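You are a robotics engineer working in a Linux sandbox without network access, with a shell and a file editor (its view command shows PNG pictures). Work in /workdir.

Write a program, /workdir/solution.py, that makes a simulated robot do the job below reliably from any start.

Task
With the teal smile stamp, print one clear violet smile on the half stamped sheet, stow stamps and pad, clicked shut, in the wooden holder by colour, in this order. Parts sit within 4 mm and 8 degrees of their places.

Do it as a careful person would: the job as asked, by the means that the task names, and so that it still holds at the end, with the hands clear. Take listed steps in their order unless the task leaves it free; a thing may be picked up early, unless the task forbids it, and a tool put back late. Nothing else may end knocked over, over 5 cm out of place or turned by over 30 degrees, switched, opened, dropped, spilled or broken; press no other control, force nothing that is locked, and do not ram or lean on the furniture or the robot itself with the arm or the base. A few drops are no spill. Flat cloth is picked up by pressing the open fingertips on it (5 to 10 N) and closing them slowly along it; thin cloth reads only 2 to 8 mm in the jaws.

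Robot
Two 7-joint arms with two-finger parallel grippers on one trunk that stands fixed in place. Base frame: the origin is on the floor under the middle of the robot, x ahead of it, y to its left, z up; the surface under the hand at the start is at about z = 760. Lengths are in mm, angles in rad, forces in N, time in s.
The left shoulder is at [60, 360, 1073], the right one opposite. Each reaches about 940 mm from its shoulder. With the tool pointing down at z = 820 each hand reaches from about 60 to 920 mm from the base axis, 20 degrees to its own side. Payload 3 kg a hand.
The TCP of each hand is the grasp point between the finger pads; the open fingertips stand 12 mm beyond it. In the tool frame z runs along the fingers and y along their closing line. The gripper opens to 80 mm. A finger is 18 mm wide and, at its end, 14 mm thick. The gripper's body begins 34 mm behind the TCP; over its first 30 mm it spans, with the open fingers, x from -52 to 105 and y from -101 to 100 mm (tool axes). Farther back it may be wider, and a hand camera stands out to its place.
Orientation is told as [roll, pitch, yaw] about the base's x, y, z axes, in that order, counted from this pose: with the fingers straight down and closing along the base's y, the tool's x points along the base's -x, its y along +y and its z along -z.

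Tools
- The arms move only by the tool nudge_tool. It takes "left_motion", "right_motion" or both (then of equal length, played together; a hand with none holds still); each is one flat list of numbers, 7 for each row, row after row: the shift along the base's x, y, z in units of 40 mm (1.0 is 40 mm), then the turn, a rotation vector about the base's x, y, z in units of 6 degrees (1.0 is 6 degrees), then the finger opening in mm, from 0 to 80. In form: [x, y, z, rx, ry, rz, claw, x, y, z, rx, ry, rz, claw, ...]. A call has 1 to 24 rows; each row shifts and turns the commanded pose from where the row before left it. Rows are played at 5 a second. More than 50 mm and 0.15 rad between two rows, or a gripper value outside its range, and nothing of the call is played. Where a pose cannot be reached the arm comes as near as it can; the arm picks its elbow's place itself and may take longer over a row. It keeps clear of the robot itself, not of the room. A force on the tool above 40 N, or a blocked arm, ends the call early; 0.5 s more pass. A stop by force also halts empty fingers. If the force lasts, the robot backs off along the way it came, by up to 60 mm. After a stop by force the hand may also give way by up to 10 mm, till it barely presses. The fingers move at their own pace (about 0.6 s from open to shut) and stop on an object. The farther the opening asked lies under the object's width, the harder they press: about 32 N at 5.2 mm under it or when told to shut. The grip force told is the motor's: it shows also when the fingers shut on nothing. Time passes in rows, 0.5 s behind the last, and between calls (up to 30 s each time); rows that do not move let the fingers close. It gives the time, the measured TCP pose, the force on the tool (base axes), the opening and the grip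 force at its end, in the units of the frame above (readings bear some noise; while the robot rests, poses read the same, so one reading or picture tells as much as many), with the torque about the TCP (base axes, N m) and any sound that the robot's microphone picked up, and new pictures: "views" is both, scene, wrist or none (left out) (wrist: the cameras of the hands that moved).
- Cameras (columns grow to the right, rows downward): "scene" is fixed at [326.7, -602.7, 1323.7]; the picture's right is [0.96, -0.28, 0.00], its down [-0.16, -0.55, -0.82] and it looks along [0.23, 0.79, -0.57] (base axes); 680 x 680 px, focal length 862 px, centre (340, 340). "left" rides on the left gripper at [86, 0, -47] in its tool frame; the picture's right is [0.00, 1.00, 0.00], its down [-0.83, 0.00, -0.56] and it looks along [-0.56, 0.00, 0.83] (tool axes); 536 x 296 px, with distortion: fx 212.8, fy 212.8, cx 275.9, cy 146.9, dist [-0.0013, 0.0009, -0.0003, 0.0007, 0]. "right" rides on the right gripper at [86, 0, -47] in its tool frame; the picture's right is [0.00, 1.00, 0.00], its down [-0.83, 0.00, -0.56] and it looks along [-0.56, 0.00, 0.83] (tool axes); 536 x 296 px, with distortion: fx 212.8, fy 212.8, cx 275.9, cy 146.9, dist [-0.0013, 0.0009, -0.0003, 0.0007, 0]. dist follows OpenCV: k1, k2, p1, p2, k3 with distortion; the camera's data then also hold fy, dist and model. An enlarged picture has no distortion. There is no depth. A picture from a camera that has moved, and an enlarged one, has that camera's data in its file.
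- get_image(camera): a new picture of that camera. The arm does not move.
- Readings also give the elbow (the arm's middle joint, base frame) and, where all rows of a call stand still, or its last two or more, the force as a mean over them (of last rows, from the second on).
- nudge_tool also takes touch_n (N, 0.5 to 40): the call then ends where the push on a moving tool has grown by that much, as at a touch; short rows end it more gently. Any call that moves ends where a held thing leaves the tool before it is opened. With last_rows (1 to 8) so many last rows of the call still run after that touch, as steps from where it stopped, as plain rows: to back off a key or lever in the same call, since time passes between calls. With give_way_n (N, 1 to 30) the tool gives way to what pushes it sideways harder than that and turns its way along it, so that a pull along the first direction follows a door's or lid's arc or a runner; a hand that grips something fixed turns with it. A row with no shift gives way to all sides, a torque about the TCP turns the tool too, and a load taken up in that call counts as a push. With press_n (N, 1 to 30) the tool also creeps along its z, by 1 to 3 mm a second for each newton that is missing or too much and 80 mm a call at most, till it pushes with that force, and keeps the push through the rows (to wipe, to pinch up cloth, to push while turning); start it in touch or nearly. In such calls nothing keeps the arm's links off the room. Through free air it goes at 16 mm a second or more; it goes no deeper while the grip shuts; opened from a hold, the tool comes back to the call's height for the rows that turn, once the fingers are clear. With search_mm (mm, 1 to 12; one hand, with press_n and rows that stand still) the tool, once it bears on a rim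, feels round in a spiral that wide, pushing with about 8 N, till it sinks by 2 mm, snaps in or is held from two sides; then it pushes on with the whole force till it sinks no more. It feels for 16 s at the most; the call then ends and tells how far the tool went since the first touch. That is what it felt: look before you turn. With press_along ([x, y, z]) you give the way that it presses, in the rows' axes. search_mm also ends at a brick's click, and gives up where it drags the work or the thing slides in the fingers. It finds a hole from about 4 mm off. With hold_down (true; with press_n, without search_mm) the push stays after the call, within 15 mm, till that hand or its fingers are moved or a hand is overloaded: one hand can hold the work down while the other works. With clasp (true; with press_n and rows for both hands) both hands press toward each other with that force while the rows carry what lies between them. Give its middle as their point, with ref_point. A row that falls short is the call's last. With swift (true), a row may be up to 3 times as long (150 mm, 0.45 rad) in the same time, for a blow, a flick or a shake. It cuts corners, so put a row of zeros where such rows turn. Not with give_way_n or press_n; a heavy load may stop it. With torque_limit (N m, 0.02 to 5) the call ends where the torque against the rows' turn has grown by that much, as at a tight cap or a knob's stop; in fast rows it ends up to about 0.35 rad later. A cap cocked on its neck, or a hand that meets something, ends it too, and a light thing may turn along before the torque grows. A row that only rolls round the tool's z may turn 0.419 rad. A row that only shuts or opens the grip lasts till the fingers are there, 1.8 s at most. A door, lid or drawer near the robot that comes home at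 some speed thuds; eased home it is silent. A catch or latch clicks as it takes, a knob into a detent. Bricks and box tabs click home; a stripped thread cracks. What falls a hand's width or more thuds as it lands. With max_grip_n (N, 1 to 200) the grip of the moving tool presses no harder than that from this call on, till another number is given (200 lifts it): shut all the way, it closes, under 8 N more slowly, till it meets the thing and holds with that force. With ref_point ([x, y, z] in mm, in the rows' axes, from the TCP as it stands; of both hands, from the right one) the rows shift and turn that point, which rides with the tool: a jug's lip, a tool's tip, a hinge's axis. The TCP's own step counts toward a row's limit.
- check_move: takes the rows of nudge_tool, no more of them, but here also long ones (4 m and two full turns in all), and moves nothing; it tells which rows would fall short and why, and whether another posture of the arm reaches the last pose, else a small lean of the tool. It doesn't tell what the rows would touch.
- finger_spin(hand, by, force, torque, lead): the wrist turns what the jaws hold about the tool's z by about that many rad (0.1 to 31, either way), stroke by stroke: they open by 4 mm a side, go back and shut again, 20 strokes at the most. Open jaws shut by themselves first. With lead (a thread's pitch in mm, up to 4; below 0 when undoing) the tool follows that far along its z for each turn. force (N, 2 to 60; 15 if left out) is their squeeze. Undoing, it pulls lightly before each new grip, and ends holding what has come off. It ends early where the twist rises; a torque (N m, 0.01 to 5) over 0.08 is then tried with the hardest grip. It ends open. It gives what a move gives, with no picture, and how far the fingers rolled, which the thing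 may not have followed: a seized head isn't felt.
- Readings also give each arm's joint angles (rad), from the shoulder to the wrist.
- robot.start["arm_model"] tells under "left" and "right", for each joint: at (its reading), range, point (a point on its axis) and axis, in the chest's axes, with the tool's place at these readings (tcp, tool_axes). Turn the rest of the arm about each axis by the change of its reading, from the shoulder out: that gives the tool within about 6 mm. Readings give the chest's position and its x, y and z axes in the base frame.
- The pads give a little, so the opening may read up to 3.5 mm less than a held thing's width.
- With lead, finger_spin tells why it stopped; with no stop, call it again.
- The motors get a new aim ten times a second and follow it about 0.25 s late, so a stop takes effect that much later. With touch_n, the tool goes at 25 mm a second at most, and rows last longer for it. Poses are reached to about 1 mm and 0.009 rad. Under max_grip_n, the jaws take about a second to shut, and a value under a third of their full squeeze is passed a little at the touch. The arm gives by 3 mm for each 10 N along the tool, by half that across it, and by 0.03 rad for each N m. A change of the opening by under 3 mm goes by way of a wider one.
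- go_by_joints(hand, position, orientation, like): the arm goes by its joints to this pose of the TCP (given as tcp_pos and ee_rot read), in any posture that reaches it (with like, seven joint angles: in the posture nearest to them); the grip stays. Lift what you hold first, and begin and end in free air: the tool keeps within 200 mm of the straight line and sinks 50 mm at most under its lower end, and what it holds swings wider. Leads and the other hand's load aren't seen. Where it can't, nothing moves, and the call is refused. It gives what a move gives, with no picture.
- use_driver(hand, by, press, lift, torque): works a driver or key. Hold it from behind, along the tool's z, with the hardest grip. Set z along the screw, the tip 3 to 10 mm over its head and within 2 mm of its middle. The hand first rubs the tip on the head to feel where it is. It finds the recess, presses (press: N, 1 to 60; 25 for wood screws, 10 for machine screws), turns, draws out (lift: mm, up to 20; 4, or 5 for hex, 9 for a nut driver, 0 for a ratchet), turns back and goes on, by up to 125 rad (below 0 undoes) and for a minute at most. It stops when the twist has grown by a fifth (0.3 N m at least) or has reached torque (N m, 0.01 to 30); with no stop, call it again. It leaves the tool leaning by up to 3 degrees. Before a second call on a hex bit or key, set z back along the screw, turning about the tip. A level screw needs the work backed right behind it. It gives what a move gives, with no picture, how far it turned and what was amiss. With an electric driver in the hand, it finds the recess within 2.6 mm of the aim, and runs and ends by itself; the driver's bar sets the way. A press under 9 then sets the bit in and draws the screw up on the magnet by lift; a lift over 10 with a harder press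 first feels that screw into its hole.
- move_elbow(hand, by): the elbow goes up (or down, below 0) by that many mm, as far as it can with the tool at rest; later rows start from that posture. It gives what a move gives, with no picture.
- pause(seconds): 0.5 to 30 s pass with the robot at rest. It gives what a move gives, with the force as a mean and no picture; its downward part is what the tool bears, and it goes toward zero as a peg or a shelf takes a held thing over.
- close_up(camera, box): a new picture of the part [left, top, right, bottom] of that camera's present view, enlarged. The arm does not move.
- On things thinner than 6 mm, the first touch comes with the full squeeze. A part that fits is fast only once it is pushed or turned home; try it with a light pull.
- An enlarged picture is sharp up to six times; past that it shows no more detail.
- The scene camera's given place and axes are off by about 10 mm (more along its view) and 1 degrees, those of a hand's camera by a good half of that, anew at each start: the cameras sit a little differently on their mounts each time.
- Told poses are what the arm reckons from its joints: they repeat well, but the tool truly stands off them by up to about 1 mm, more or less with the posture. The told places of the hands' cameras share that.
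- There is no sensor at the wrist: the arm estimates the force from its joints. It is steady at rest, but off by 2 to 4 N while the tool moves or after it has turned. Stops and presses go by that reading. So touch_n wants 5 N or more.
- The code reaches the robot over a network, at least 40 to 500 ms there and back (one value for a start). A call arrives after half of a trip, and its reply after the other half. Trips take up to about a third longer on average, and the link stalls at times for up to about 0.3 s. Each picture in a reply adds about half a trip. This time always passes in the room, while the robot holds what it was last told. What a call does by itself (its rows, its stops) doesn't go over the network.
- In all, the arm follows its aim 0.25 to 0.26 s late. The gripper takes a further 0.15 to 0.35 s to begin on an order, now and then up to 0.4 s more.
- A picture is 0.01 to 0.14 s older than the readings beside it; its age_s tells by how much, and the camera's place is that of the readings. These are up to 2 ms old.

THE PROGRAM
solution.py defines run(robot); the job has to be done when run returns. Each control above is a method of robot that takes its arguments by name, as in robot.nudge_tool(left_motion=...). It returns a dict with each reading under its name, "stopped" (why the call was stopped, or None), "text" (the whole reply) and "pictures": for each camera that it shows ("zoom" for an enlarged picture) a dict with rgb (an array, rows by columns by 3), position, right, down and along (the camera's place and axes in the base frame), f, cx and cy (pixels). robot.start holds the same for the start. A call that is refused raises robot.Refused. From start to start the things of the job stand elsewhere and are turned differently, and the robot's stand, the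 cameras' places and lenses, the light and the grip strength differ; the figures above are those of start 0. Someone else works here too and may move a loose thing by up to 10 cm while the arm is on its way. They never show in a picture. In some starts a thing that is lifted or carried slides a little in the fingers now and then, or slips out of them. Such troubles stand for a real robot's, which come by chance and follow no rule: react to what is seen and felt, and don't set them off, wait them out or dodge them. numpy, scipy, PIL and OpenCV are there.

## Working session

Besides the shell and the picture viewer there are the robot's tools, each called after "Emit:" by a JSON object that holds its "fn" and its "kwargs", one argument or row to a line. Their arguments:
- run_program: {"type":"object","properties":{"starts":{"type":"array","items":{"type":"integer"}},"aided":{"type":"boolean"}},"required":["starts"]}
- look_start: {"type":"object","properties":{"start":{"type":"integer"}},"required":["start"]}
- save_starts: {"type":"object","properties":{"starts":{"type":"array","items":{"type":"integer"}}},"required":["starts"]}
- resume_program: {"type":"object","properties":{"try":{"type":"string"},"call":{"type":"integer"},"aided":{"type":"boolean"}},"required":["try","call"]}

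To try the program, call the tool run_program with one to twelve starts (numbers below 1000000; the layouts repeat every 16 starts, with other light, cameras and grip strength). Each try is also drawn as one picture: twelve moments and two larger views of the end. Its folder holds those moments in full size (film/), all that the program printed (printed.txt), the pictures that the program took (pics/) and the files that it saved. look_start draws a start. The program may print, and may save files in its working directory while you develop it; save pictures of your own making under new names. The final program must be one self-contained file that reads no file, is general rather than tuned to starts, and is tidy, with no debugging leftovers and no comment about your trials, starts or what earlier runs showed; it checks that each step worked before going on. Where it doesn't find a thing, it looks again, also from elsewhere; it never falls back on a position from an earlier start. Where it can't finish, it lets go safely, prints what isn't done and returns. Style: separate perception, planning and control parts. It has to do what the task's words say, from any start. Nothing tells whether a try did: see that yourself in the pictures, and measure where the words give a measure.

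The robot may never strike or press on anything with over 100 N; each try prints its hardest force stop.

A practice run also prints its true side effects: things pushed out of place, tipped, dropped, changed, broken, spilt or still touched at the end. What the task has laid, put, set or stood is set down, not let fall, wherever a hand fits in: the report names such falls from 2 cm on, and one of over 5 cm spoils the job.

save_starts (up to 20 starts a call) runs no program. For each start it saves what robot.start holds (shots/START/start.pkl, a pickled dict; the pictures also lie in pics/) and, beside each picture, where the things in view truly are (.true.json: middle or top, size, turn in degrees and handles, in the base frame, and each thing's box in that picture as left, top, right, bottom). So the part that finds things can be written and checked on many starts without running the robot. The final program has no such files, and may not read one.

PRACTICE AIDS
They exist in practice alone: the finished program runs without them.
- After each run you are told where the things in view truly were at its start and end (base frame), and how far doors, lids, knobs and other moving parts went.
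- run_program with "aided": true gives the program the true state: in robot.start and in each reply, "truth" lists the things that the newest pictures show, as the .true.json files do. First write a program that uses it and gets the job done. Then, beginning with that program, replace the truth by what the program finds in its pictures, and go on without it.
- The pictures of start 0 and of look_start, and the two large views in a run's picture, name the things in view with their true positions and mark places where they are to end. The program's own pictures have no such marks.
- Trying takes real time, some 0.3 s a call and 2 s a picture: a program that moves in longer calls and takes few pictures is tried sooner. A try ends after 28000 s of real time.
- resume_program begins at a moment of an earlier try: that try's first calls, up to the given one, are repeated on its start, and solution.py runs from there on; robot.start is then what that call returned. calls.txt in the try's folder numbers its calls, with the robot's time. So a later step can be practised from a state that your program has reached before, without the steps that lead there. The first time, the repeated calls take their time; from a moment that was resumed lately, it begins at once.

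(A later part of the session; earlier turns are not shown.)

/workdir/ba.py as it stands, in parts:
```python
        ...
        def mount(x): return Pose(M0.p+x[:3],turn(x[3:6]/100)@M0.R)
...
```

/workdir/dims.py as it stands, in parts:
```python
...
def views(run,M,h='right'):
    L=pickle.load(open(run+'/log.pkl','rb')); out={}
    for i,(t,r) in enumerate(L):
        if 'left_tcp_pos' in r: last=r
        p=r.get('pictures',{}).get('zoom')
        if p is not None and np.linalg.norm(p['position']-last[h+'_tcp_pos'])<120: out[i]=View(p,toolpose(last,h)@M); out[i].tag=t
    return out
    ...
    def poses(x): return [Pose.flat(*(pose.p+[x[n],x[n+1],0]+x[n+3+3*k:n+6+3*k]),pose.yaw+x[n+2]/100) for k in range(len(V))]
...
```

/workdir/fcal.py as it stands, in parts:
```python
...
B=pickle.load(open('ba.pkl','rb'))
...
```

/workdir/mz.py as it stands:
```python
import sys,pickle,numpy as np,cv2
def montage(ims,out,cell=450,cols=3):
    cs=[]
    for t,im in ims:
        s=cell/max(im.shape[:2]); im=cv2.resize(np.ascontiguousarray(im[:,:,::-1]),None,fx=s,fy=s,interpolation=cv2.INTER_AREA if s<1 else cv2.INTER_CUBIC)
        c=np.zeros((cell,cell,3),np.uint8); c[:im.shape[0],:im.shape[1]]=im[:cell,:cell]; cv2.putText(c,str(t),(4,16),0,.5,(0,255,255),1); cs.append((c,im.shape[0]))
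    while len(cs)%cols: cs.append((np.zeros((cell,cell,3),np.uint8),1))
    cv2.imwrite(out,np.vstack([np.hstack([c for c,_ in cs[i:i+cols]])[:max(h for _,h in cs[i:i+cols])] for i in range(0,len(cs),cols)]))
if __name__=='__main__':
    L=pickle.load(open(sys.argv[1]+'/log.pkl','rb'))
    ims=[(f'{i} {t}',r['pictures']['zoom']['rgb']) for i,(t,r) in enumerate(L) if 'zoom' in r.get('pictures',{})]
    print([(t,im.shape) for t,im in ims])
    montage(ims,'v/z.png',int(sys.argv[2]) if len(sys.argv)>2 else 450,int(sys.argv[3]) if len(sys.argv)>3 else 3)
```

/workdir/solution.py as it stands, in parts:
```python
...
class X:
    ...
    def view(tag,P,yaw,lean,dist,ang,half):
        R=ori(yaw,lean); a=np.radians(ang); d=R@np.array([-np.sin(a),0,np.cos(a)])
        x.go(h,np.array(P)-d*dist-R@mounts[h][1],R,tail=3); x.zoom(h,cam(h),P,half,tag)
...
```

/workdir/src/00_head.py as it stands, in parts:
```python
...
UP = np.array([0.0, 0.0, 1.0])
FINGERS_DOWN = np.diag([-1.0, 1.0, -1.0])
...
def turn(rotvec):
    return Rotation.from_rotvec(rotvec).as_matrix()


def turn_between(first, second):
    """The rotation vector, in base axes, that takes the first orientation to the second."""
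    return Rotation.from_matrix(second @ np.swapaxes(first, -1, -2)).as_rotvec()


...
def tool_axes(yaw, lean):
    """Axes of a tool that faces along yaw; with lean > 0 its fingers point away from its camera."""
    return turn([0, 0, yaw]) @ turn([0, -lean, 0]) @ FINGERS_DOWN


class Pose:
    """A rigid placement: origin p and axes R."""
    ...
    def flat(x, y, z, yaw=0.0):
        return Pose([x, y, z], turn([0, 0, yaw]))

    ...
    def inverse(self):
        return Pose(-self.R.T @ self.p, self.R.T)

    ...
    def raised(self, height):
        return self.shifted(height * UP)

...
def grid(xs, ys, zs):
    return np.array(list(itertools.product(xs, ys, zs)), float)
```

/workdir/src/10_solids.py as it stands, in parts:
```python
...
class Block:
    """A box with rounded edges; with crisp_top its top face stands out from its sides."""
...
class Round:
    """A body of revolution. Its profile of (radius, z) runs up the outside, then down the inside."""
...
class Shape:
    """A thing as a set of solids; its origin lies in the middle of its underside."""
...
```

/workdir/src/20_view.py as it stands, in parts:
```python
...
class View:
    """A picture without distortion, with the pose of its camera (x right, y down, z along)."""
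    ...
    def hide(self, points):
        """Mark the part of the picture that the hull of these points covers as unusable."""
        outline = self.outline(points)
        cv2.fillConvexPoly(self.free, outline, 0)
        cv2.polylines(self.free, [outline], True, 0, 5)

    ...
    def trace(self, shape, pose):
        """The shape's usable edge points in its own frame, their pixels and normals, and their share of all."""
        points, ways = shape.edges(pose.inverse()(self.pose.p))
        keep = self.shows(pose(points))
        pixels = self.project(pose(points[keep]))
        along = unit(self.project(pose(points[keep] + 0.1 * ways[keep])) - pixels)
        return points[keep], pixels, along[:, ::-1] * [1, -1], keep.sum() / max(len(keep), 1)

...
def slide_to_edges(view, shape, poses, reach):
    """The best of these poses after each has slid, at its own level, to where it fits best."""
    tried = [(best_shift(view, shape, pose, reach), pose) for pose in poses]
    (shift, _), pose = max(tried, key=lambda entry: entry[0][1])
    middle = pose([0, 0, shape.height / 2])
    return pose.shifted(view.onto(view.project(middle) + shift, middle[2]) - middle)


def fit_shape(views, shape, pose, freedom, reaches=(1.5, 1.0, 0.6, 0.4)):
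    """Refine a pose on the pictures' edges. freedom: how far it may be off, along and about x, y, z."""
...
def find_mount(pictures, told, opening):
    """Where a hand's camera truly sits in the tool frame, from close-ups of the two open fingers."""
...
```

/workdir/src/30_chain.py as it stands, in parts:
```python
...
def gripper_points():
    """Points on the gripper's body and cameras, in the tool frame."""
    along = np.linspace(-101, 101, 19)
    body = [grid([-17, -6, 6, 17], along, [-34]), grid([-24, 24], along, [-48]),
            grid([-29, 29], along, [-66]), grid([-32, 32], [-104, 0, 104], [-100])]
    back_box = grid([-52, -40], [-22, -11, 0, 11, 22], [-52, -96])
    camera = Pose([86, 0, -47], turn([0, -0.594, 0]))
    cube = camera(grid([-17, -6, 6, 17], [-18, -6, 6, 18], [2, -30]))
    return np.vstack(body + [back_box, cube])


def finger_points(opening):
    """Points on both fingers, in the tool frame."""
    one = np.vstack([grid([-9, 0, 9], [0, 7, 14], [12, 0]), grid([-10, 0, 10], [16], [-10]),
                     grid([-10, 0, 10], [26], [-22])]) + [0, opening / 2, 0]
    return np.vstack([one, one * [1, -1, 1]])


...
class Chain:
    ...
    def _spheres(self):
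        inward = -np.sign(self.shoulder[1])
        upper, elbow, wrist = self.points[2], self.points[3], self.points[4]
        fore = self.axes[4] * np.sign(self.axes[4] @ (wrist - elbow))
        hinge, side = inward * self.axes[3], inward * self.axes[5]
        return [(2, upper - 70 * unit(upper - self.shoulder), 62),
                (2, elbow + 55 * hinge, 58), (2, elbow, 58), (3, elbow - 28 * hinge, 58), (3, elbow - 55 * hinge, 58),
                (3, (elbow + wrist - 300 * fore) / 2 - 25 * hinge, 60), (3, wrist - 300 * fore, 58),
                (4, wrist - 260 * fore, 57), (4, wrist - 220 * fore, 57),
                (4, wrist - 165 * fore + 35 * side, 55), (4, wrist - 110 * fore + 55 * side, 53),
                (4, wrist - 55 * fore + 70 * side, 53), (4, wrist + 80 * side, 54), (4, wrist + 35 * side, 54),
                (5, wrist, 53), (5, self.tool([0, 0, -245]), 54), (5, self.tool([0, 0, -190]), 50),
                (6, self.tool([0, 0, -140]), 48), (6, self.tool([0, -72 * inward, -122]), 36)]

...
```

View /workdir/start0/pics/000_scene.png

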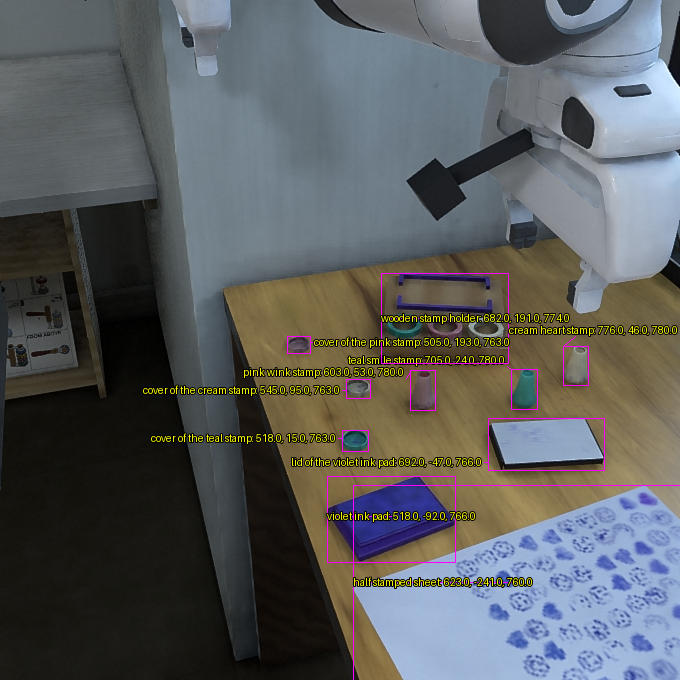

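```bash
cd /workdir && cat dims.py fcal.py ba.py | head -220; ls runs runs/009_start8 shots/0 shots/0/pics; cat shots/0/pics/000_scene.true.json | head -80
```

```text
from fcal import *
from scipy.spatial import cKDTree
from mz import montage
def views(run,M,h='right'):
    L=pickle.load(open(run+'/log.pkl','rb')); out={}
    for i,(t,r) in enumerate(L):
        if 'left_tcp_pos' in r: last=r
        p=r.get('pictures',{}).get('zoom')
        if p is not None and np.linalg.norm(p['position']-last[h+'_tcp_pos'])<120: out[i]=View(p,toolpose(last,h)@M); out[i].tag=t
    return out
def fitdims(name,V,make,d0,pose,sig=1.0):
    d=np.array(d0,float); d0=d.copy(); FLAT=[9,9,.01,1e-4,1e-4,.1]
    P=[fit_shape([v],make(d),slide_to_edges(v,make(d),[pose],1.5),[1,1,.05,1e-4,1e-4,.02]).pose for v in V]
    x=np.r_[d,0,0,0,np.concatenate([q.p-pose.p for q in P])]; n=len(d)
    def poses(x): return [Pose.flat(*(pose.p+[x[n],x[n+1],0]+x[n+3+3*k:n+6+3*k]),pose.yaw+x[n+2]/100) for k in range(len(V))]
    for reach in(1.5,1.0,.7,.5,.4):
        sh=make(x[:n]); T=[]
        for v,q in zip(V,poses(x)):
            _,uv,nn,_=v.trace(sh,q); o,g=v.nearest_edges(uv,nn,max(1.5,reach*v.scale(q.p))); ok=g>.4; T.append((uv[ok],(uv+o[:,None]*nn)[ok],nn[ok]))
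        def f(x):
            sh=make(x[:n]); out=[]
            for v,q,(u0,t,n0) in zip(V,poses(x),T):
                _,uv,nn,_=v.trace(sh,q); dist,j=cKDTree(uv).query(u0); out.append(((uv[j]-t)*n0).sum(1)/v.scale(q.p)/.15)
            return np.r_[np.concatenate(out),(x[:n]-d0)/sig,x[n+3:]/.06]
        r=f(x); J=np.stack([(f(x+.002*e)-r)/.002 for e in np.eye(len(x))],1); bad=np.abs(J).max(1)>40; J[bad]=0; dx=0*x; m=sum(len(t[0]) for t in T)
        for _ in range(8):
            w=1/np.sqrt(1+((r+J@dx)/(2*reach))**2); w[m:]=1; dx=np.linalg.lstsq(J*w[:,None],-r*w,rcond=1e-4)[0]
        x=x+dx
    print(name,np.round(x[:n],2).tolist(),np.round(pose.p+[x[n],x[n+1],0],2),'med',np.median(np.abs(r[:m]))*.15,'view',np.round(x[n+3:].std(),2))
    return [(name,draw(v,make(x[:n]),q)) for v,q in zip(V,poses(x))]
def sym(a): return (-a,a)
def lid(d): return Shape(Block(sym(d[0]),sym(d[1]),(d[2],d[3]),0,True),*[Block((s*d[4],s*d[5]),sym(d[6]),(0,d[7])) for s in(-1,1)])
def pad(d): return Shape(Block(sym(d[0]),sym(d[1]),(0,d[2]),1),Block(sym(d[3]),sym(d[4]),(3,d[5]),1),Block(sym(d[6]),sym(d[7]),(5,d[8]),0,False))
def cover(d): return Shape(Round([(d[0],0),(d[0],d[2])],[(d[1],d[2]),(d[1],d[3]),(0,d[3])],rims=[(d[0],d[2]),(d[1],d[2])]))
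ZS=[5,6.5,8,9.5,11,13,16,20,25,32,39.8]
def stamp(d): return Shape(Round([(9.5,0),(9.5,2),(10.3,2.1)]+list(zip(d,ZS)),[(d[11],39.8),(d[11],38),(0,38)],rims=[(d[10],39.8),(d[11],39.8)]))
def holder(d):
    top,rz,fz,ro,ri,rx,ry,fx,a,b,t,stub=d
    S=[Block(sym(75),sym(70),(0,top))]+[Round([(ro,top),(ro,rz)],[(ri,rz),(ri,top)],(rx,k*ry),rims=[(ri,rz)]) for k in(-1,0,1)]
    for s in(-1,1):
        S.append(Block((fx+s*a,fx+s*(a+t)),sym(b+t),(top,fz)))
        S+=[Block((fx+s*(a+t-.2),fx+s*stub),(k*b,k*(b+t)),(top,fz)) for k in(-1,1)]
    return Shape(*S)
if __name__=='__main__':
    M=Pose(*B['runs/008_start0']); V=views('runs/008_start0',M); V3=views('runs/003_start0',M); r=np.radians; ims=[]
    ims+=fitdims('lid',[V[i] for i in(34,36,38,40)]+[V3[14]],lid,[47.2,29.7,4.5,12,48,49.4,28,10.5],Pose.flat(692,-47,760,r(-12)))[1:4]
    ims+=fitdims('pad',[V[i] for i in(42,44,46,48)]+[V3[11]],pad,[47.5,32,7,44.5,27.5,10.5,42.5,25.5,12],Pose.flat(518,-92,760,r(10)))[1:4]
    ims+=fitdims('cover',[V[i] for i in(58,60,62,64)]+[V3[8]],cover,[12.9,11.3,6,1.5],Pose.flat(518,15,760))[2:3]
    ims+=fitdims('stamp',[V[i] for i in(54,56,34,38)]+[V3[17]],stamp,[11.8,12.5,12.8,12.7,12.3,11.4,10.2,9.1,8.2,7.4,6.9,5.2],Pose.flat(705,24,760))[::4]
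    V2=views('runs/009_start2',Pose(*B['runs/009_start2'])); H=Pose.flat(682,191,760,r(-112)); ex=[]
    for run,hp in(('runs/009_start2',Pose.flat(685,187,760,r(-92))),('runs/009_start12',Pose.flat(710,343,760,r(-148))),('runs/009_start8',Pose.flat(677,186,760,r(-92)))):
        v=[v for v in views(run,Pose(*B[run])).values() if v.tag=='tile'][0]; v.pose=H@hp.inverse()@v.pose; ex.append(v)
    ims+=fitdims('holder',[V[70],V[72]]+ex,holder,[20,28,26,20,15,45,47,-28,35,52,5,20],H,3)[0:4]
    montage(ims[:9]+ims[9:10]+ims[11:],'v/z.png',500,3)
from ba import *
exec(open('src/10_solids.py').read()+open('src/20_view.py').read())
B=pickle.load(open('ba.pkl','rb'))
def draw(view,shape,pose,im=None,col=(255,0,0),k=1):
    im=cv2.resize(view.rgb,None,fx=k,fy=k,interpolation=2) if im is None else im
    for u in view.trace(shape,pose)[1]: cv2.circle(im,tuple(np.round(((u+.5)*k-.5)*16).astype(int).tolist()),14,col,-1,cv2.LINE_AA,4)
    return im
if __name__=='__main__':
  D=[]
  for run in B:
    L=pickle.load(open(run+'/log.pkl','rb')); M=Pose(*B[run]); st=L[0][1]; sets=[]
    for i,(t,r) in enumerate(L):
        if 'left_tcp_pos' in r: last=r
        if t.startswith('fing') and L[i-1][0]==t and 'left' not in t: sets.append(([L[i-1][1]['pictures']['zoom'],r['pictures']['zoom']],last['right_width']))
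    M0=toolpose(st,'right').inverse()@campose(st['pictures']['right'])
    for pics,w in sets:
        m,s=find_mount(pics,M0,w); e=M@m.inverse()
        print(run,w,round(s,2),'err at tcp',np.round(e.p,2),'deg',np.round(np.degrees(Rotation.from_matrix(e.R).as_rotvec()),2))
        D.append((run,pics,w,fit_shape([View(p,M) for p in pics],Fingers(w),Pose(),[1,1,1,.0005,.0005,.0005],(.7,.4,.3)).pose.inverse()@M))
  if len(sys.argv)>1:
    runs=list(B); LN=np.array(Fingers.LINES,float); obs=[]
    for run,pics,w,m in D:
        for p,side in zip(pics,(-1,1)):
            v=View(p,m)
            for k,(a,b) in enumerate(LN):
                s=np.linspace(0,1,9)[:,None]; P=(a+s*(b-a)+[0,w/2,0])*[1,side,1]; uv=v.project(P); n=np.tile(unit(uv[-1]-uv[0])[::-1]*[1,-1],(9,1))
                o,g=v.nearest_edges(uv,n,6); ok=(g>.4)&v.shows(P)
                if ok.any(): obs.append((runs.index(run),k,s[ok],w,side,v,(uv+o[:,None]*n)[ok],n[ok]))
    def f(x,rep=False):
        Ms=[Pose(x[6*i:6*i+3],turn(np.radians(x[6*i+3:6*i+6])))@Pose(*B[r]) for i,r in enumerate(runs)]; d=x[24:-10].reshape(-1,2,3); Ln=LN+d; out=[]
        for i,k,s,w,side,v,uv,n in obs:
            v.pose=Ms[i]; out.append(((v.project((Ln[k,0]+s*(Ln[k,1]-Ln[k,0])+[0,w/2,0])*[1,side,1]+[side*x[k-10],0,0])-uv)*n).sum(1))
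        if rep: print([round(float(np.median(np.abs(np.concatenate([o for o,q in zip(out,obs) if q[1]==k])))),2) for k in range(len(LN))])
        return np.r_[np.concatenate(out)/.7,(x[:24].reshape(-1,6)/[.15,.15,.15,.08,.08,.08]).ravel(),d.mean(1).ravel()/.4,(d[:,0]-d[:,1]).ravel()/.1]
    s=least_squares(f,np.zeros(34+LN.size),loss='soft_l1'); f(s.x,1)
    print(np.round(s.x[:24].reshape(-1,6),2)); print(np.round(s.x[-10:],2));print(np.round(LN+s.x[24:-10].reshape(-1,2,3),2).tolist())
import pickle,sys
exec(open('src/00_head.py').read())
from scipy.optimize import least_squares
def campose(p): return Pose(p['position'],Rotation.from_matrix(np.array([p['right'],p['down'],p['along']]).T).as_matrix())
def toolpose(r,h): return Pose(r[h+'_tcp_pos'],Rotation.from_euler('xyz',r[h+'_ee_rot']).as_matrix()@FINGERS_DOWN)
def proj(p,C,P):
    d=(P-C.p)@C.R; return d[...,:2]/d[...,2:]*p['f']+[p['cx'],p['cy']]
def ba(run,half=0.5):
    L=pickle.load(open(run+'/log.pkl','rb')); st=L[0][1]
    M0=toolpose(st,'right').inverse()@campose(st['pictures']['right'])
    V=[dict(r['pictures']['zoom']) for t,r in L if t=='sheet']
    for p in V: p['cx']-=half; p['cy']-=half
    T=[]
    for t,r in L:
        if 'left_tcp_pos' in r: last=r
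        if t=='sheet': T.append(toolpose(last,'right'))
    C=campose(V[0]); d=C.R@[(268-V[0]['cx'])/V[0]['f'],(147-V[0]['cy'])/V[0]['f'],1]; c=C.p+d*(760-C.p[2])/d[2]
    M=M0; z=760.
    for it,(res,sr) in enumerate(((.5,36),(.25,10),(.25,5))):
        g=np.arange(-70,70,res); X,Y=np.meshgrid(c[0]+g,c[1]+g); G=np.dstack([X,Y,X*0+z])
        O=[];K=[]
        for p,t in zip(V,T):
            uv=proj(p,t@M,G).astype('f'); im=np.log(p['rgb'][:,:,1].astype('f')+5)
            O.append(cv2.remap(im,uv,None,1)); K.append(cv2.remap(im*0+1,uv,None,1))
        h=int(12/res); obs=[];pts=[]
        for i in range(h+sr,len(g)-h-sr,h):
            for j in range(h+sr,len(g)-h-sr,h):
                if K[0][i-h:i+h,j-h:j+h].min()<1 or O[0][i-h:i+h,j-h:j+h].std()<.06: continue
                ob=[]
                for k in range(len(V)):
                    if K[k][i-h:i+h,j-h:j+h].min()<1: continue
                    m=cv2.matchTemplate(O[k][i-h-sr:i+h+sr,j-h-sr:j+h+sr],O[0][i-h:i+h,j-h:j+h],cv2.TM_CCOEFF_NORMED)
                    a,b=np.unravel_index(m.argmax(),m.shape)
                    if m.max()<.85 or min(a,b)==0 or max(a,b)==2*sr: continue
                    sub=lambda v:.5*(v[0]-v[2])/(v[0]-2*v[1]+v[2])
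                    P=G[i,j]+[(b-sr+sub(m[a,b-1:b+2]))*res,(a-sr+sub(m[a-1:a+2,b]))*res,0]
                    ob.append((len(pts),k,*proj(V[k],T[k]@M,P)))
                if len(ob)>2: obs+=ob; pts.append(G[i,j])
        obs=np.array(obs); pi=obs[:,0].astype(int); vi=obs[:,1].astype(int)
        rays=np.array([[(u-V[k]['cx'])/V[k]['f'],(v-V[k]['cy'])/V[k]['f'],1] for k,(u,v) in zip(vi,obs[:,2:])])
        def mount(x): return Pose(M0.p+x[:3],turn(x[3:6]/100)@M0.R)
        def f(x):
            Cs=[t@Pose(x[7+6*k:10+6*k],turn(x[10+6*k:13+6*k]/100))@mount(x) for k,t in enumerate(T)]
            o=np.array([q.p for q in Cs])[vi]; d=np.einsum('nij,nj->ni',np.array([q.R for q in Cs])[vi],rays)
            P=(o+d*((760+x[6]-o[:,2])/d[:,2])[:,None])[:,:2]
            m=np.stack([np.bincount(pi,P[:,a])/np.bincount(pi) for a in(0,1)],1)
            return np.r_[(P-m[pi]).ravel()/.05,(x[7:].reshape(-1,6)/[.2,.2,.2,.05,.05,.05]).ravel()]
        s=least_squares(f,np.zeros(7+6*len(V)),loss='soft_l1'); M=mount(s.x); z=760+s.x[6]
    print(run,len(obs),'dp',np.round(s.x[:3],2),'rot deg',np.round(np.degrees(s.x[3:6]/100),2),'z',round(z,2),'rms',np.round(np.std(s.fun[:2*len(obs)])*.05,3),'pose err',np.round(s.x[7:].reshape(-1,6).std(0),2))
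    return M0,M
if __name__=='__main__':
    out={}
    for run in('runs/008_start0','runs/009_start8','runs/009_start12','runs/009_start2'):
        M0,M=ba(run); out[run]=(M.p,M.R)
    pickle.dump(out,open('ba.pkl','wb'))
runs:
002_start1
003_start0
004_start0
005_start0
006_start0
007_start0
008_start0
009_start12
009_start2
009_start8

runs/009_start8:
calls.txt
film
film.png
log.pkl
pics
printed.txt
solution.py

shots/0:
pics
start.pkl

shots/0/pics:
000_left.json
000_left.png
000_left.true.json
000_right.json
000_right.png
000_right.true.json
000_scene.json
000_scene.png
000_scene.true.json
{"time_s": 0.0, "things": [{"name": "teal smile stamp", "centre": [705.0, 24.0, 780.0], "size": [26.0, 25.0, 40.0], "yaw": -113.0, "tilt": 0, "foot_top_z": [760.0, 800.0], "box": [511, 369, 537, 409]}, {"name": "half stamped sheet", "centre": [623.0, -241.0, 760.0], "corners": [[784.0, -327.0, 760.0], [758.0, -119.0, 761.0], [463.0, -155.0, 760.0], [489.0, -364.0, 760.0]], "top_z": 761.0, "own_corners": [[463.0, -155.0, 760.0], [489.0, -364.0, 760.0], [784.0, -327.0, 760.0], [758.0, -119.0, 761.0]], "lies_open": 1.0, "box": [353, 485, 680, 680]}, {"name": "wooden stamp holder", "centre": [682.0, 191.0, 774.0], "size": [150.0, 140.0, 28.0], "yaw": -112.0, "tilt": 0, "foot_top_z": [760.0, 788.0], "box": [381, 273, 508, 363]}, {"name": "violet ink pad", "centre": [518.0, -92.0, 766.0], "size": [64.0, 95.0, 12.0], "yaw": 100.0, "tilt": 0, "foot_top_z": [760.0, 772.0], "box": [327, 476, 455, 562]}, {"name": "cover of the teal stamp", "centre": [518.0, 15.0, 763.0], "size": [26.0, 26.0, 6.0], "yaw": 7.0, "tilt": 0, "foot_top_z": [760.0, 766.0], "box": [342, 430, 368, 451]}, {"name": "cover of the pink stamp", "centre": [505.0, 193.0, 763.0], "size": [26.0, 26.0, 6.0], "yaw": 86.0, "tilt":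 0, "foot_top_z": [760.0, 766.0], "box": [287, 336, 310, 353]}, {"name": "cover of the cream stamp", "centre": [545.0, 95.0, 763.0], "size": [26.0, 26.0, 6.0], "yaw": 87.0, "tilt": 0, "foot_top_z": [760.0, 766.0], "box": [346, 379, 370, 398]}, {"name": "lid of the violet ink pad", "centre": [692.0, -47.0, 766.0], "size": [60.0, 99.0, 12.0], "yaw": -102.0, "tilt": 0, "foot_top_z": [760.0, 772.0], "box": [488, 418, 604, 470]}, {"name": "pink wink stamp", "centre": [603.0, 53.0, 780.0], "size": [26.0, 25.0, 40.0], "yaw": 87.0, "tilt": 0, "foot_top_z": [760.0, 800.0], "box": [410, 370, 435, 410]}, {"name": "cream heart stamp", "centre": [776.0, 46.0, 780.0], "size": [26.0, 25.0, 40.0], "yaw": -21.0, "tilt": 0, "foot_top_z": [760.0, 800.0], "box": [563, 346, 588, 385]}]}
```

```bash
cd /workdir && cat > t1.py <<'E'
from dims import *
M=Pose(*B['runs/008_start0']); V=views('runs/008_start0',M)
montage([(f'{i} {V[i].tag}',V[i].rgb) for i in (34,36,38,40,42,44,46,48,70,72,54,58)],'v/z.png',536,3)
E
python3 t1.py; cat runs/006_start0/printed.txt | tail -40
```

```text
small x
right t 6.0 aim [692.3 -47.  850. ] at [691.7, -47.3, 849.9] [-0.002, 0.002, -0.21] F [-1.3, 1.2, 0.7] w 80.1 0.1  {}
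right t 6.8 aim [692.6 -47.  850. ] at [691.7, -47.3, 849.9] [-0.002, 0.002, -0.21] F [-1.4, 0.7, 0.5] w 80.1 0.1  {}
right t 7.5 aim [692.9 -47.  850. ] at [692.4, -46.8, 849.9] [-0.002, 0.002, -0.21] F [-2.5, 2.3, 1.0] w 80.1 0.1  {}
right t 8.3 aim [693.2 -47.  850. ] at [692.5, -46.9, 849.9] [-0.002, 0.002, -0.21] F [-2.5, 1.5, 1.1] w 80.1 0.1  {}
right t 9.0 aim [693.5 -47.  850. ] at [693.6, -47.6, 849.7] [-0.003, 0.002, -0.21] F [-2.4, 0.8, -0.3] w 80.1 0.0  {}
right t 9.8 aim [693.2 -47.  850. ] at [693.3, -47.5, 849.7] [-0.003, 0.002, -0.21] F [-1.7, 1.3, -0.6] w 80.1 0.1  {}
right t 10.5 aim [692.9 -47.  850. ] at [692.4, -46.8, 850.1] [-0.002, 0.002, -0.21] F [-1.7, 1.6, -0.3] w 80.1 0.0  {}
right t 11.3 aim [692.6 -47.  850. ] at [692.4, -46.9, 850.0] [-0.002, 0.002, -0.21] F [-1.4, 1.4, -0.2] w 80.1 0.1  {}
right t 12.1 aim [692.3 -47.  850. ] at [692.4, -46.9, 850.0] [-0.002, 0.002, -0.21] F [-1.3, 1.0, -0.5] w 80.1 0.0  {}
right t 12.8 aim [692. -47. 850.] at [691.5, -46.8, 850.2] [-0.002, 0.002, -0.21] F [-1.1, 0.9, -1.0] w 80.1 0.0  {}
small y
right t 14.2 aim [692.  -46.7 850. ] at [691.5, -46.9, 850.1] [-0.002, 0.002, -0.21] F [-2.1, 0.6, -0.7] w 80.1 0.1  {}
right t 15.5 aim [692.  -46.4 850. ] at [691.5, -46.9, 850.1] [-0.002, 0.002, -0.21] F [-1.8, 0.1, -0.4] w 80.1 0.0  {}
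right t 16.9 aim [692.  -46.1 850. ] at [692.0, -46.0, 850.0] [-0.002, 0.002, -0.21] F [-1.6, -0.5, -0.8] w 80.1 0.0  {}
right t 18.2 aim [692.  -45.8 850. ] at [692.0, -46.0, 850.0] [-0.002, 0.002, -0.21] F [-1.7, -0.3, -1.3] w 80.1 0.0  {}
right t 19.6 aim [692.  -46.1 850. ] at [692.0, -46.0, 850.0] [-0.002, 0.002, -0.21] F [-1.6, -0.3, -1.2] w 80.1 0.1  {}
right t 20.9 aim [692.  -46.4 850. ] at [691.7, -46.8, 849.9] [-0.002, 0.002, -0.21] F [-2.3, 2.2, -1.8] w 80.1 0.1  {}
right t 22.3 aim [692.  -46.7 850. ] at [691.6, -46.7, 849.8] [-0.002, 0.002, -0.21] F [-2.0, 2.1, -1.2] w 80.1 0.1  {}
right t 23.6 aim [692. -47. 850.] at [691.6, -46.7, 849.8] [-0.002, 0.002, -0.21] F [-1.9, 2.7, -0.7] w 80.1 0.0  {}
down
right t 24.8 aim [692. -47. 847.] at [691.8, -46.9, 847.1] [-0.002, 0.002, -0.21] F [-0.2, 1.6, -0.7] w 80.1 0.1  {}
right t 26.0 aim [692. -47. 844.] at [692.1, -46.8, 844.5] [-0.002, 0.002, -0.21] F [-0.1, 0.8, -0.2] w 80.1 0.1  {}
right t 27.1 aim [692. -47. 841.] at [692.0, -46.5, 841.0] [-0.002, 0.002, -0.21] F [-2.6, 0.4, 0.5] w 80.1 0.0  {}
right t 28.3 aim [692. -47. 838.] at [692.0, -46.7, 837.8] [-0.003, 0.002, -0.21] F [-2.6, 1.3, 2.0] w 80.1 0.0  {}
right t 29.4 aim [692. -47. 835.] at [692.2, -46.7, 835.4] [-0.003, 0.002, -0.21] F [-1.8, 0.2, 1.1] w 80.1 0.0  {}
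right t 30.6 aim [692. -47. 832.] at [692.1, -46.8, 832.5] [-0.002, 0.002, -0.21] F [-3.0, 0.4, 1.7] w 80.1 0.1  {}
right t 31.9 aim [692. -47. 831.] at [692.0, -46.7, 831.6] [-0.002, 0.002, -0.21] F [-2.9, 0.2, 1.4] w 80.1 0.1  {}
right t 33.3 aim [692. -47. 830.] at [692.3, -46.8, 830.5] [-0.002, 0.002, -0.21] F [-3.1, 1.3, 1.1] w 80.1 0.1  {}
right t 34.7 aim [692. -47. 829.] at [692.0, -46.7, 829.4] [-0.002, 0.002, -0.21] F [-3.1, 0.1, 1.7] w 80.1 0.1  {}
right t 36.0 aim [692. -47. 828.] at [691.9, -46.8, 828.6] [-0.002, 0.002, -0.21] F [-3.3, 0.9, 1.4] w 80.1 0.1  {}
right t 37.4 aim [692. -47. 779.] at [691.5, -46.4, 779.5] [-0.002, 0.002, -0.208] F [-2.8, 1.3, 2.2] w 80.1 0.0  {}
right t 39.0 aim [692. -47. 779.] at [691.5, -46.5, 779.6] [-0.002, 0.002, -0.208] F [-2.6, 1.0, 1.8] w 58.5 32.0  {}
right t 41.0 aim [692. -47. 949.] at [691.5, -47.2, 949.6] [0.0, -0.002, -0.21] F [-1.5, 1.6, -0.8] w 58.5 31.8  {}
right t 45.9 aim [ 560. -250. 1000.] at [559.5, -250.0, 1000.4] [-0.002, 0.002, -1.922] F [-2.4, 0.0, -0.3] w 58.5 31.6  {}
right t 49.0 aim [ 500. -250. 1050.] at [500.2, -250.0, 1050.0] [0.004, -1.396, -1.925] F [-2.8, -0.3, -0.3] w 58.5 32.2  {}
right t 51.9 aim [ 560. -250. 1000.] at [560.5, -249.7, 1000.6] [0.002, 0.002, -1.92] F [-4.1, -0.4, 1.9] w 58.5 32.0  {}
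right t 56.2 aim [ 500. -250. 1050.] at [501.2, -250.2, 1049.7] [-3.14, -0.962, 1.223] F [-2.3, 0.5, -1.0] w 58.3 31.7  {}
right t 60.1 aim [ 560. -250. 1000.] at [551.6, -251.2, 1007.1] [0.124, -0.279, -2.737] F [-4.7, -2.2, 1.9] w 58.3 32.2  {}
right t 63.8 aim [ 500. -250. 1050.] at [491.5, -251.3, 1057.4] [-2.892, -1.11, 0.228] F [-3.2, 0.6, 0.2] w 58.3 32.0  {}
```

View /workdir/v/z.png

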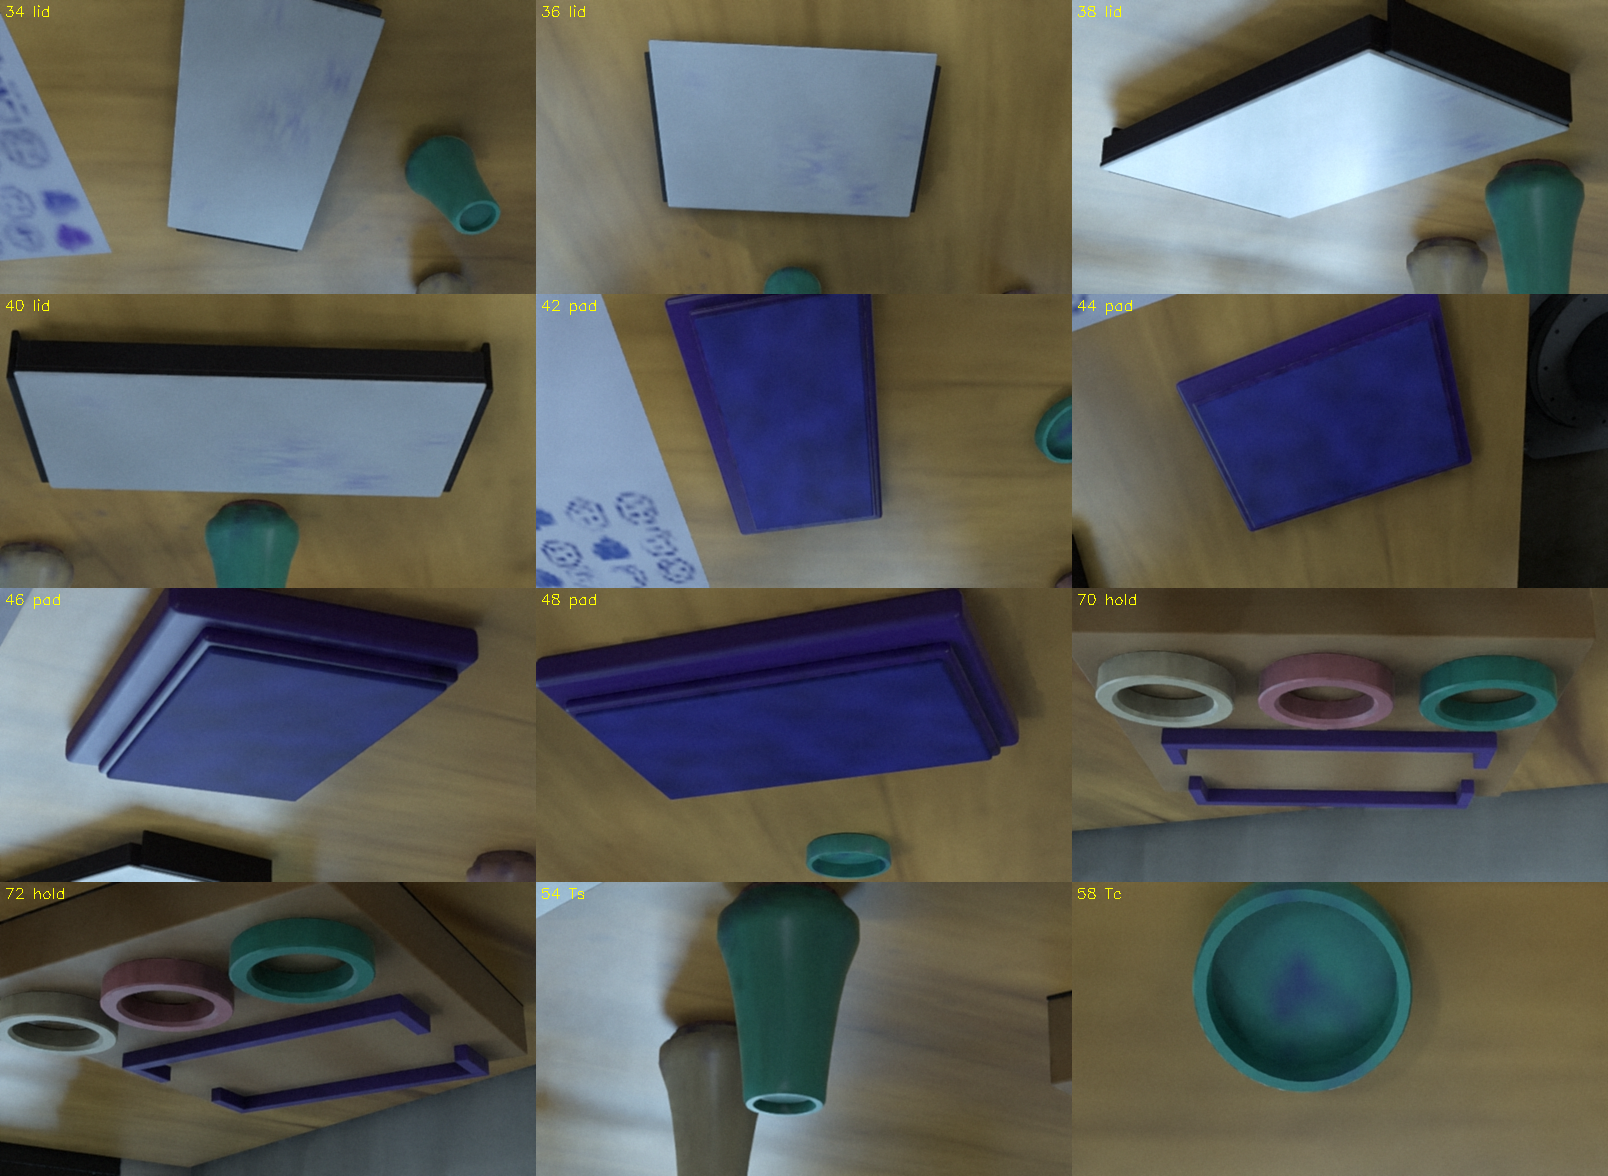

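```bash
cd /workdir && cat > src/15_parts.py <<'E'


def both_ways(half):
    return -half, half


def stamp_body(lift=0.0):
    radii = [9.5, 9.5, 10.3, 12.7, 12.82, 12.85, 12.47, 11.91, 11.24, 10.32, 9.47, 8.63, 7.77, 6.7]
    heights = np.array([0, 2, 2.1, 5, 6.5, 8, 9.5, 11, 13, 16, 20, 25, 32, 39.8]) + lift
    top = heights[-1]
    return Round(list(zip(radii, heights)), [(5.45, top), (5.45, top - 1.8), (0, top - 1.8)],
                 rims=[(6.7, top), (5.45, top)])


def cover_body():
    return Round([(12.75, 0), (12.75, 5.6)], [(11.3, 5.6), (11.3, 1.7), (0, 1.7)], rims=[(12.75, 5.6), (11.3, 5.6)])


def lid_blocks(y=0.0, z=0.0):
    tabs = [Block((47 * end, 49.5 * end), (y - 28.2, y + 28.2), (z, z + 9.7)) for end in (-1, 1)]
    return [Block(both_ways(47.15), (y - 29.65, y + 29.65), (z + 4, z + 11.25), crisp_top=True), *tabs]


def pad_blocks():
    y = LID_SEAT.p[1]
    return [Block(both_ways(47.45), both_ways(31.85), (0, 6.15), 1),
            Block(both_ways(44.9), (y - 27.4, y + 27.4), (3, 9.45), 1),
            Block(both_ways(43.2), (y - 25.3, y + 25.3), (5, FELT_TOP))]


def holder_solids():
    solids = [Block(both_ways(75), both_ways(70), (0, BOARD_TOP))]
    for ring in RINGS.values():
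        solids.append(Round([(19.2, BOARD_TOP), (19.2, 27.6)], [(14.05, 27.6), (14.05, BOARD_TOP)],
                            ring.p[:2], rims=[(14.05, 27.6)]))
    x = FRAME.p[0]
    for side in (-1, 1):
        solids.append(Block((x + 33.6 * side, x + 38.6 * side), both_ways(55.7), (BOARD_TOP, 25.3)))
        solids += [Block((x + 38.4 * side, x + 16.2 * side), (50.7 * end, 55.7 * end), (BOARD_TOP, 25.3))
                   for end in (-1, 1)]
    return solids


COLOURS = ("teal", "pink", "cream")
BOARD_TOP, FELT_TOP, COVER_FLOOR = 19.8, 11.4, 2.0
RINGS = {colour: Pose([46.3, y, BOARD_TOP]) for colour, y in zip(COLOURS, (-45.75, 0, 45.75))}
FRAME = Pose.flat(-33.9, 0, BOARD_TOP, np.pi / 2)
LID_SEAT = Pose([0, 2.3, 4.0])

STAMP, COVER = Shape(stamp_body()), Shape(cover_body())
SHUT_STAMP = Shape(cover_body(), stamp_body(COVER_FLOOR))
LID, PAD = Shape(*lid_blocks()), Shape(*pad_blocks())
SHUT_PAD = Shape(pad_blocks()[0], *lid_blocks(*LID_SEAT.p[1:]))
HOLDER = Shape(*holder_solids())
E
python3 - <<'E'
import re
s=open('/workdir/src/30_chain.py').read()
s=s.replace("back_box = grid([-52, -40], [-22, -11, 0, 11, 22], [-52, -96])","back_box = grid([-52, -40], [-22, -11, 0, 11, 22], [-44, -96])")
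s=s.replace("cube = camera(grid([-17, -6, 6, 17], [-18, -6, 6, 18], [2, -30]))","cube = camera(grid([-18, -6, 6, 18], [-18, -6, 6, 18], [18, -18]))")
s=s.replace("[0, -72 * inward, -122]","[0, -58 * inward, -118]")
open('/workdir/src/30_chain.py','w').write(s)
E
mkdir -p ex && cat > ex/ctl.py <<'E'

import pickle
SHORT={'teal smile stamp':'Ts','pink wink stamp':'Ps','cream heart stamp':'Cs','cover of the teal stamp':'Tc','cover of the pink stamp':'Pc','cover of the cream stamp':'Cc','violet ink pad':'pad','lid of the violet ink pad':'lid','wooden stamp holder':'hold','half stamped sheet':'sheet'}
rad=np.radians
def told_pose(p): return Pose(p['position'],Rotation.from_matrix(np.array([p['right'],p['down'],p['along']]).T).as_matrix())
def draw(view,shape,pose,im=None,col=(255,0,0),k=1):
    im=cv2.resize(view.rgb,None,fx=k,fy=k,interpolation=2) if im is None else im
    for u in view.trace(shape,pose)[1]: cv2.circle(im,tuple(np.round(((u+.5)*k-.5)*16).astype(int).tolist()),14,col,-1,cv2.LINE_AA,4)
    return im
def show(p): return np.round(p.p,2).tolist(),np.round(Rotation.from_matrix(p.R).as_euler('xyz',degrees=True),1).tolist()
class Body:
    def __init__(s,robot):
        s.robot=robot; s.last=robot.start; s.T={}; s.ims=[]; s.fits=[]; s.take(robot.start)
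    def take(s,r):
        if 'left_tcp_pos' in r: s.last=r
        for t in r.get('truth') or []: s.T[SHORT.get(t['name'],t['name'])]=t
        return r
    def truth(s,k):
        t=s.T[k]; return Pose.flat(*t['centre'][:2],t['foot_top_z'][0],rad(t['yaw']-(90 if k in('pad','lid') else 0)))
    def tr(s,*ks): print('   TRUTH',[(k,s.T[k]['centre'],s.T[k]['yaw'],s.T[k]['tilt'],s.T[k]['foot_top_z']) for k in ks])
    def save(s): pickle.dump(s.ims,open('ims.pkl','wb')); pickle.dump(s.fits,open('fits.pkl','wb'))
class Arm:
    def __init__(s,body,name):
        s.b=body; s.name=name; s.aim=s.pose; s.opening=80 if s.b.last[name+'_gripper_force']<5 else 0
        s.pic=body.robot.get_image(camera=name)['pictures'][name]
        s.mount=s.pose.inverse()@told_pose(s.pic)
    @property
    def pose(s): return Pose(s.b.last[s.name+'_tcp_pos'],Rotation.from_euler('xyz',s.b.last[s.name+'_ee_rot']).as_matrix()@FINGERS_DOWN)
    @property
    def width(s): return s.b.last[s.name+'_width']
    def play(s,poses,rest=0,say=True,**k):
        rows=[]
        for p in poses:
            rows.append([*(p.p-s.aim.p)/40,*np.degrees(turn_between(s.aim.R,p.R))/6,s.opening]); s.aim=p
        rows+=[[0]*6+[s.opening]]*rest
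        for i in range(0,len(rows),24):
            r=s.b.take(s.b.robot.nudge_tool(**{s.name+'_motion':[float(v) for q in rows[i:i+24] for v in q]},**k))
            if r['stopped']: break
        h=s.name
        if say: print(h,'t',r['t'],'aim',np.round(s.aim.p,1),'at',r[h+'_tcp_pos'],r[h+'_ee_rot'],'F',r[h+'_ft_force'],'w',r[h+'_width'],r[h+'_gripper_force'],(r['stopped'] or '')[:170],{a:b for a,b in r.items() if not a.startswith(('left_','right_','chest','stopped')) and a not in('t','text','stopped','pictures','truth')})
        if r['stopped']: s.aim=s.pose
        return r
    def go(s,goal,step=35,rest=2,**k):
        d=goal.p-s.aim.p; rv=turn_between(s.aim.R,goal.R); n=max(1,int(np.ceil(max(np.linalg.norm(d)/step,np.linalg.norm(rv)/.13))))
        return s.play([Pose(s.aim.p+d*t,turn(rv*t)@s.aim.R) for t in np.arange(1,n+1)/n],rest,**k)
    def grip(s,w,**k): s.opening=w; return s.play([],3,**k)
    def lift(s,h=40): s.go(s.aim.raised(h),step=20,rest=3); s.aim=s.pose
    def home_in(s,goal,heights=(9,6,3,0)):
        bias=np.zeros(3); twist=np.zeros(3)
        for h in heights:
            s.go(Pose(goal.p+h*UP+bias,turn(twist)@goal.R),step=20,rest=1,say=h==heights[-1])
            bias+=.6*(goal.p+h*UP-s.pose.p); twist+=.6*turn_between(s.pose.R,goal.R)
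        print('   home_in miss',np.round(s.pose.p-goal.p-heights[-1]*UP,2))
    def zoom(s,local):
        c=s.mount.inverse()(local); uv=c[:,:2]/np.maximum(c[:,2:],1)*s.pic['f']+[s.pic['cx'],s.pic['cy']]
        mid=(uv.min(0)+uv.max(0))/2; half=max(*((uv.max(0)-uv.min(0))/2/[536,294]),1/12)*np.array([536,294]); half=np.minimum(half,[268,147]); mid=np.clip(mid,half,[536,296]-half)
        return s.b.take(s.b.robot.close_up(camera=s.name,box=[int(v) for v in np.r_[mid-half,mid+half]]))['pictures']['zoom']
    def calibrate(s):
        pics=[s.zoom(grid([-20,20],[side*52-20,side*52+20],[0])) for side in(-1,1)]
        s.mount,sup=find_mount(pics,s.mount,s.width); print('mount',show(s.mount),sup)
    def look(s,shape,pose,margin=6):
        P=pose(shape.hull); P=np.vstack([P+d for d in grid([-margin,margin],[-margin,margin],[0])])
        pic=s.zoom(s.pose.inverse()(P)); v=View(pic,s.pose@s.mount); v.pic=pic
        for f in np.split(finger_points(s.width),2): v.hide(s.pose(f))
        return v
    def find(s,tag,shape,poses,reach=4):
        v=s.look(shape,poses[0]); fits=[fit_shape([v],shape,slide_to_edges(v,shape,[p],reach),[5,5,.01,1e-4,1e-4,.05]) for p in poses]
        print('find',tag,[(show(f.pose),round(f.support,2),round(f.seen,2)) for f in fits]); f=max(fits,key=lambda f:f.support)
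        s.b.ims.append((tag,draw(v,shape,f.pose))); s.b.fits.append((tag,v.pic,v.pose.p,v.pose.R,v.free,f.pose.p,f.pose.R)); return fits[0].pose
    def held(s,tag,shape,grip,freedom):
        pose=s.pose@grip; v=s.look(shape,pose); v.pose=s.mount
        f=fit_shape([v],shape,grip,freedom,(3,2,1.2,.7,.4))
        print('held',tag,'dp',np.round(f.pose.p-grip.p,2),'drot',np.round(np.degrees(turn_between(grip.R,f.pose.R)),1),round(f.support,2),round(f.seen,2))
        s.b.ims.append((tag,draw(v,shape,f.pose))); s.b.fits.append((tag,v.pic,v.pose.p,v.pose.R,v.free,f.pose.p,f.pose.R)); return f.pose
E
cat > mk.sh <<'E'
#!/bin/bash
cat src/00_head.py src/10_solids.py src/15_parts.py src/20_view.py src/30_chain.py ex/ctl.py $1 > solution.py && python3 -c "import solution"
E
chmod +x mk.sh
cat > mi.py <<'E'
import sys,pickle
from mz import montage
ims=[]
for d in sys.argv[1].split(','): ims+=pickle.load(open('runs/'+d+'/ims.pkl','rb'))
montage(ims,'v/z.png',int(sys.argv[2]) if len(sys.argv)>2 else 536,int(sys.argv[3]) if len(sys.argv)>3 else 3)
E
cat > ex/e1.py <<'E'
def run(robot):
    b=Body(robot); a=Arm(b,'right'); a.calibrate()
    pad=b.truth('pad'); lid=b.truth('lid')
    a.go(Pose(pad.p+[0,0,110],tool_axes(pad.yaw,0)))
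    pad=a.find('pad',PAD,[pad,pad@Pose.flat(0,0,0,np.pi)])
    a.go(Pose(lid.p+[0,0,110],tool_axes(lid.yaw,0)))
    lid=a.find('lid',LID,[b.truth('lid')])
    g=Pose(lid.p+[0,0,17],tool_axes(lid.yaw,0)); a.grip(72); a.home_in(g); a.grip(0)
    grip=a.pose.inverse()@lid; a.lift(50)
    grip=a.held('lid',LID,grip,[2,1,1,.01,.05,.02])
    goal=pad@LID_SEAT@grip.inverse()
    a.go(goal.raised(50)); a.home_in(goal.raised(10))
    a.go(a.aim.raised(-13),step=1,rest=0,touch_n=6); b.tr('lid','pad')
    for f in (5,8,12,16,20,25):
        r=a.play([],5,press_n=f); b.tr('lid','pad')
        if r.get('heard'): break
    a.lift(40); b.tr('lid','pad')
    grip=a.held('shut',SHUT_PAD,grip@LID_SEAT.inverse(),[2,1,1,.01,.05,.02]); b.tr('lid','pad')
    b.save()
E
./mk.sh ex/e1.py
```

```text
(no output)
```

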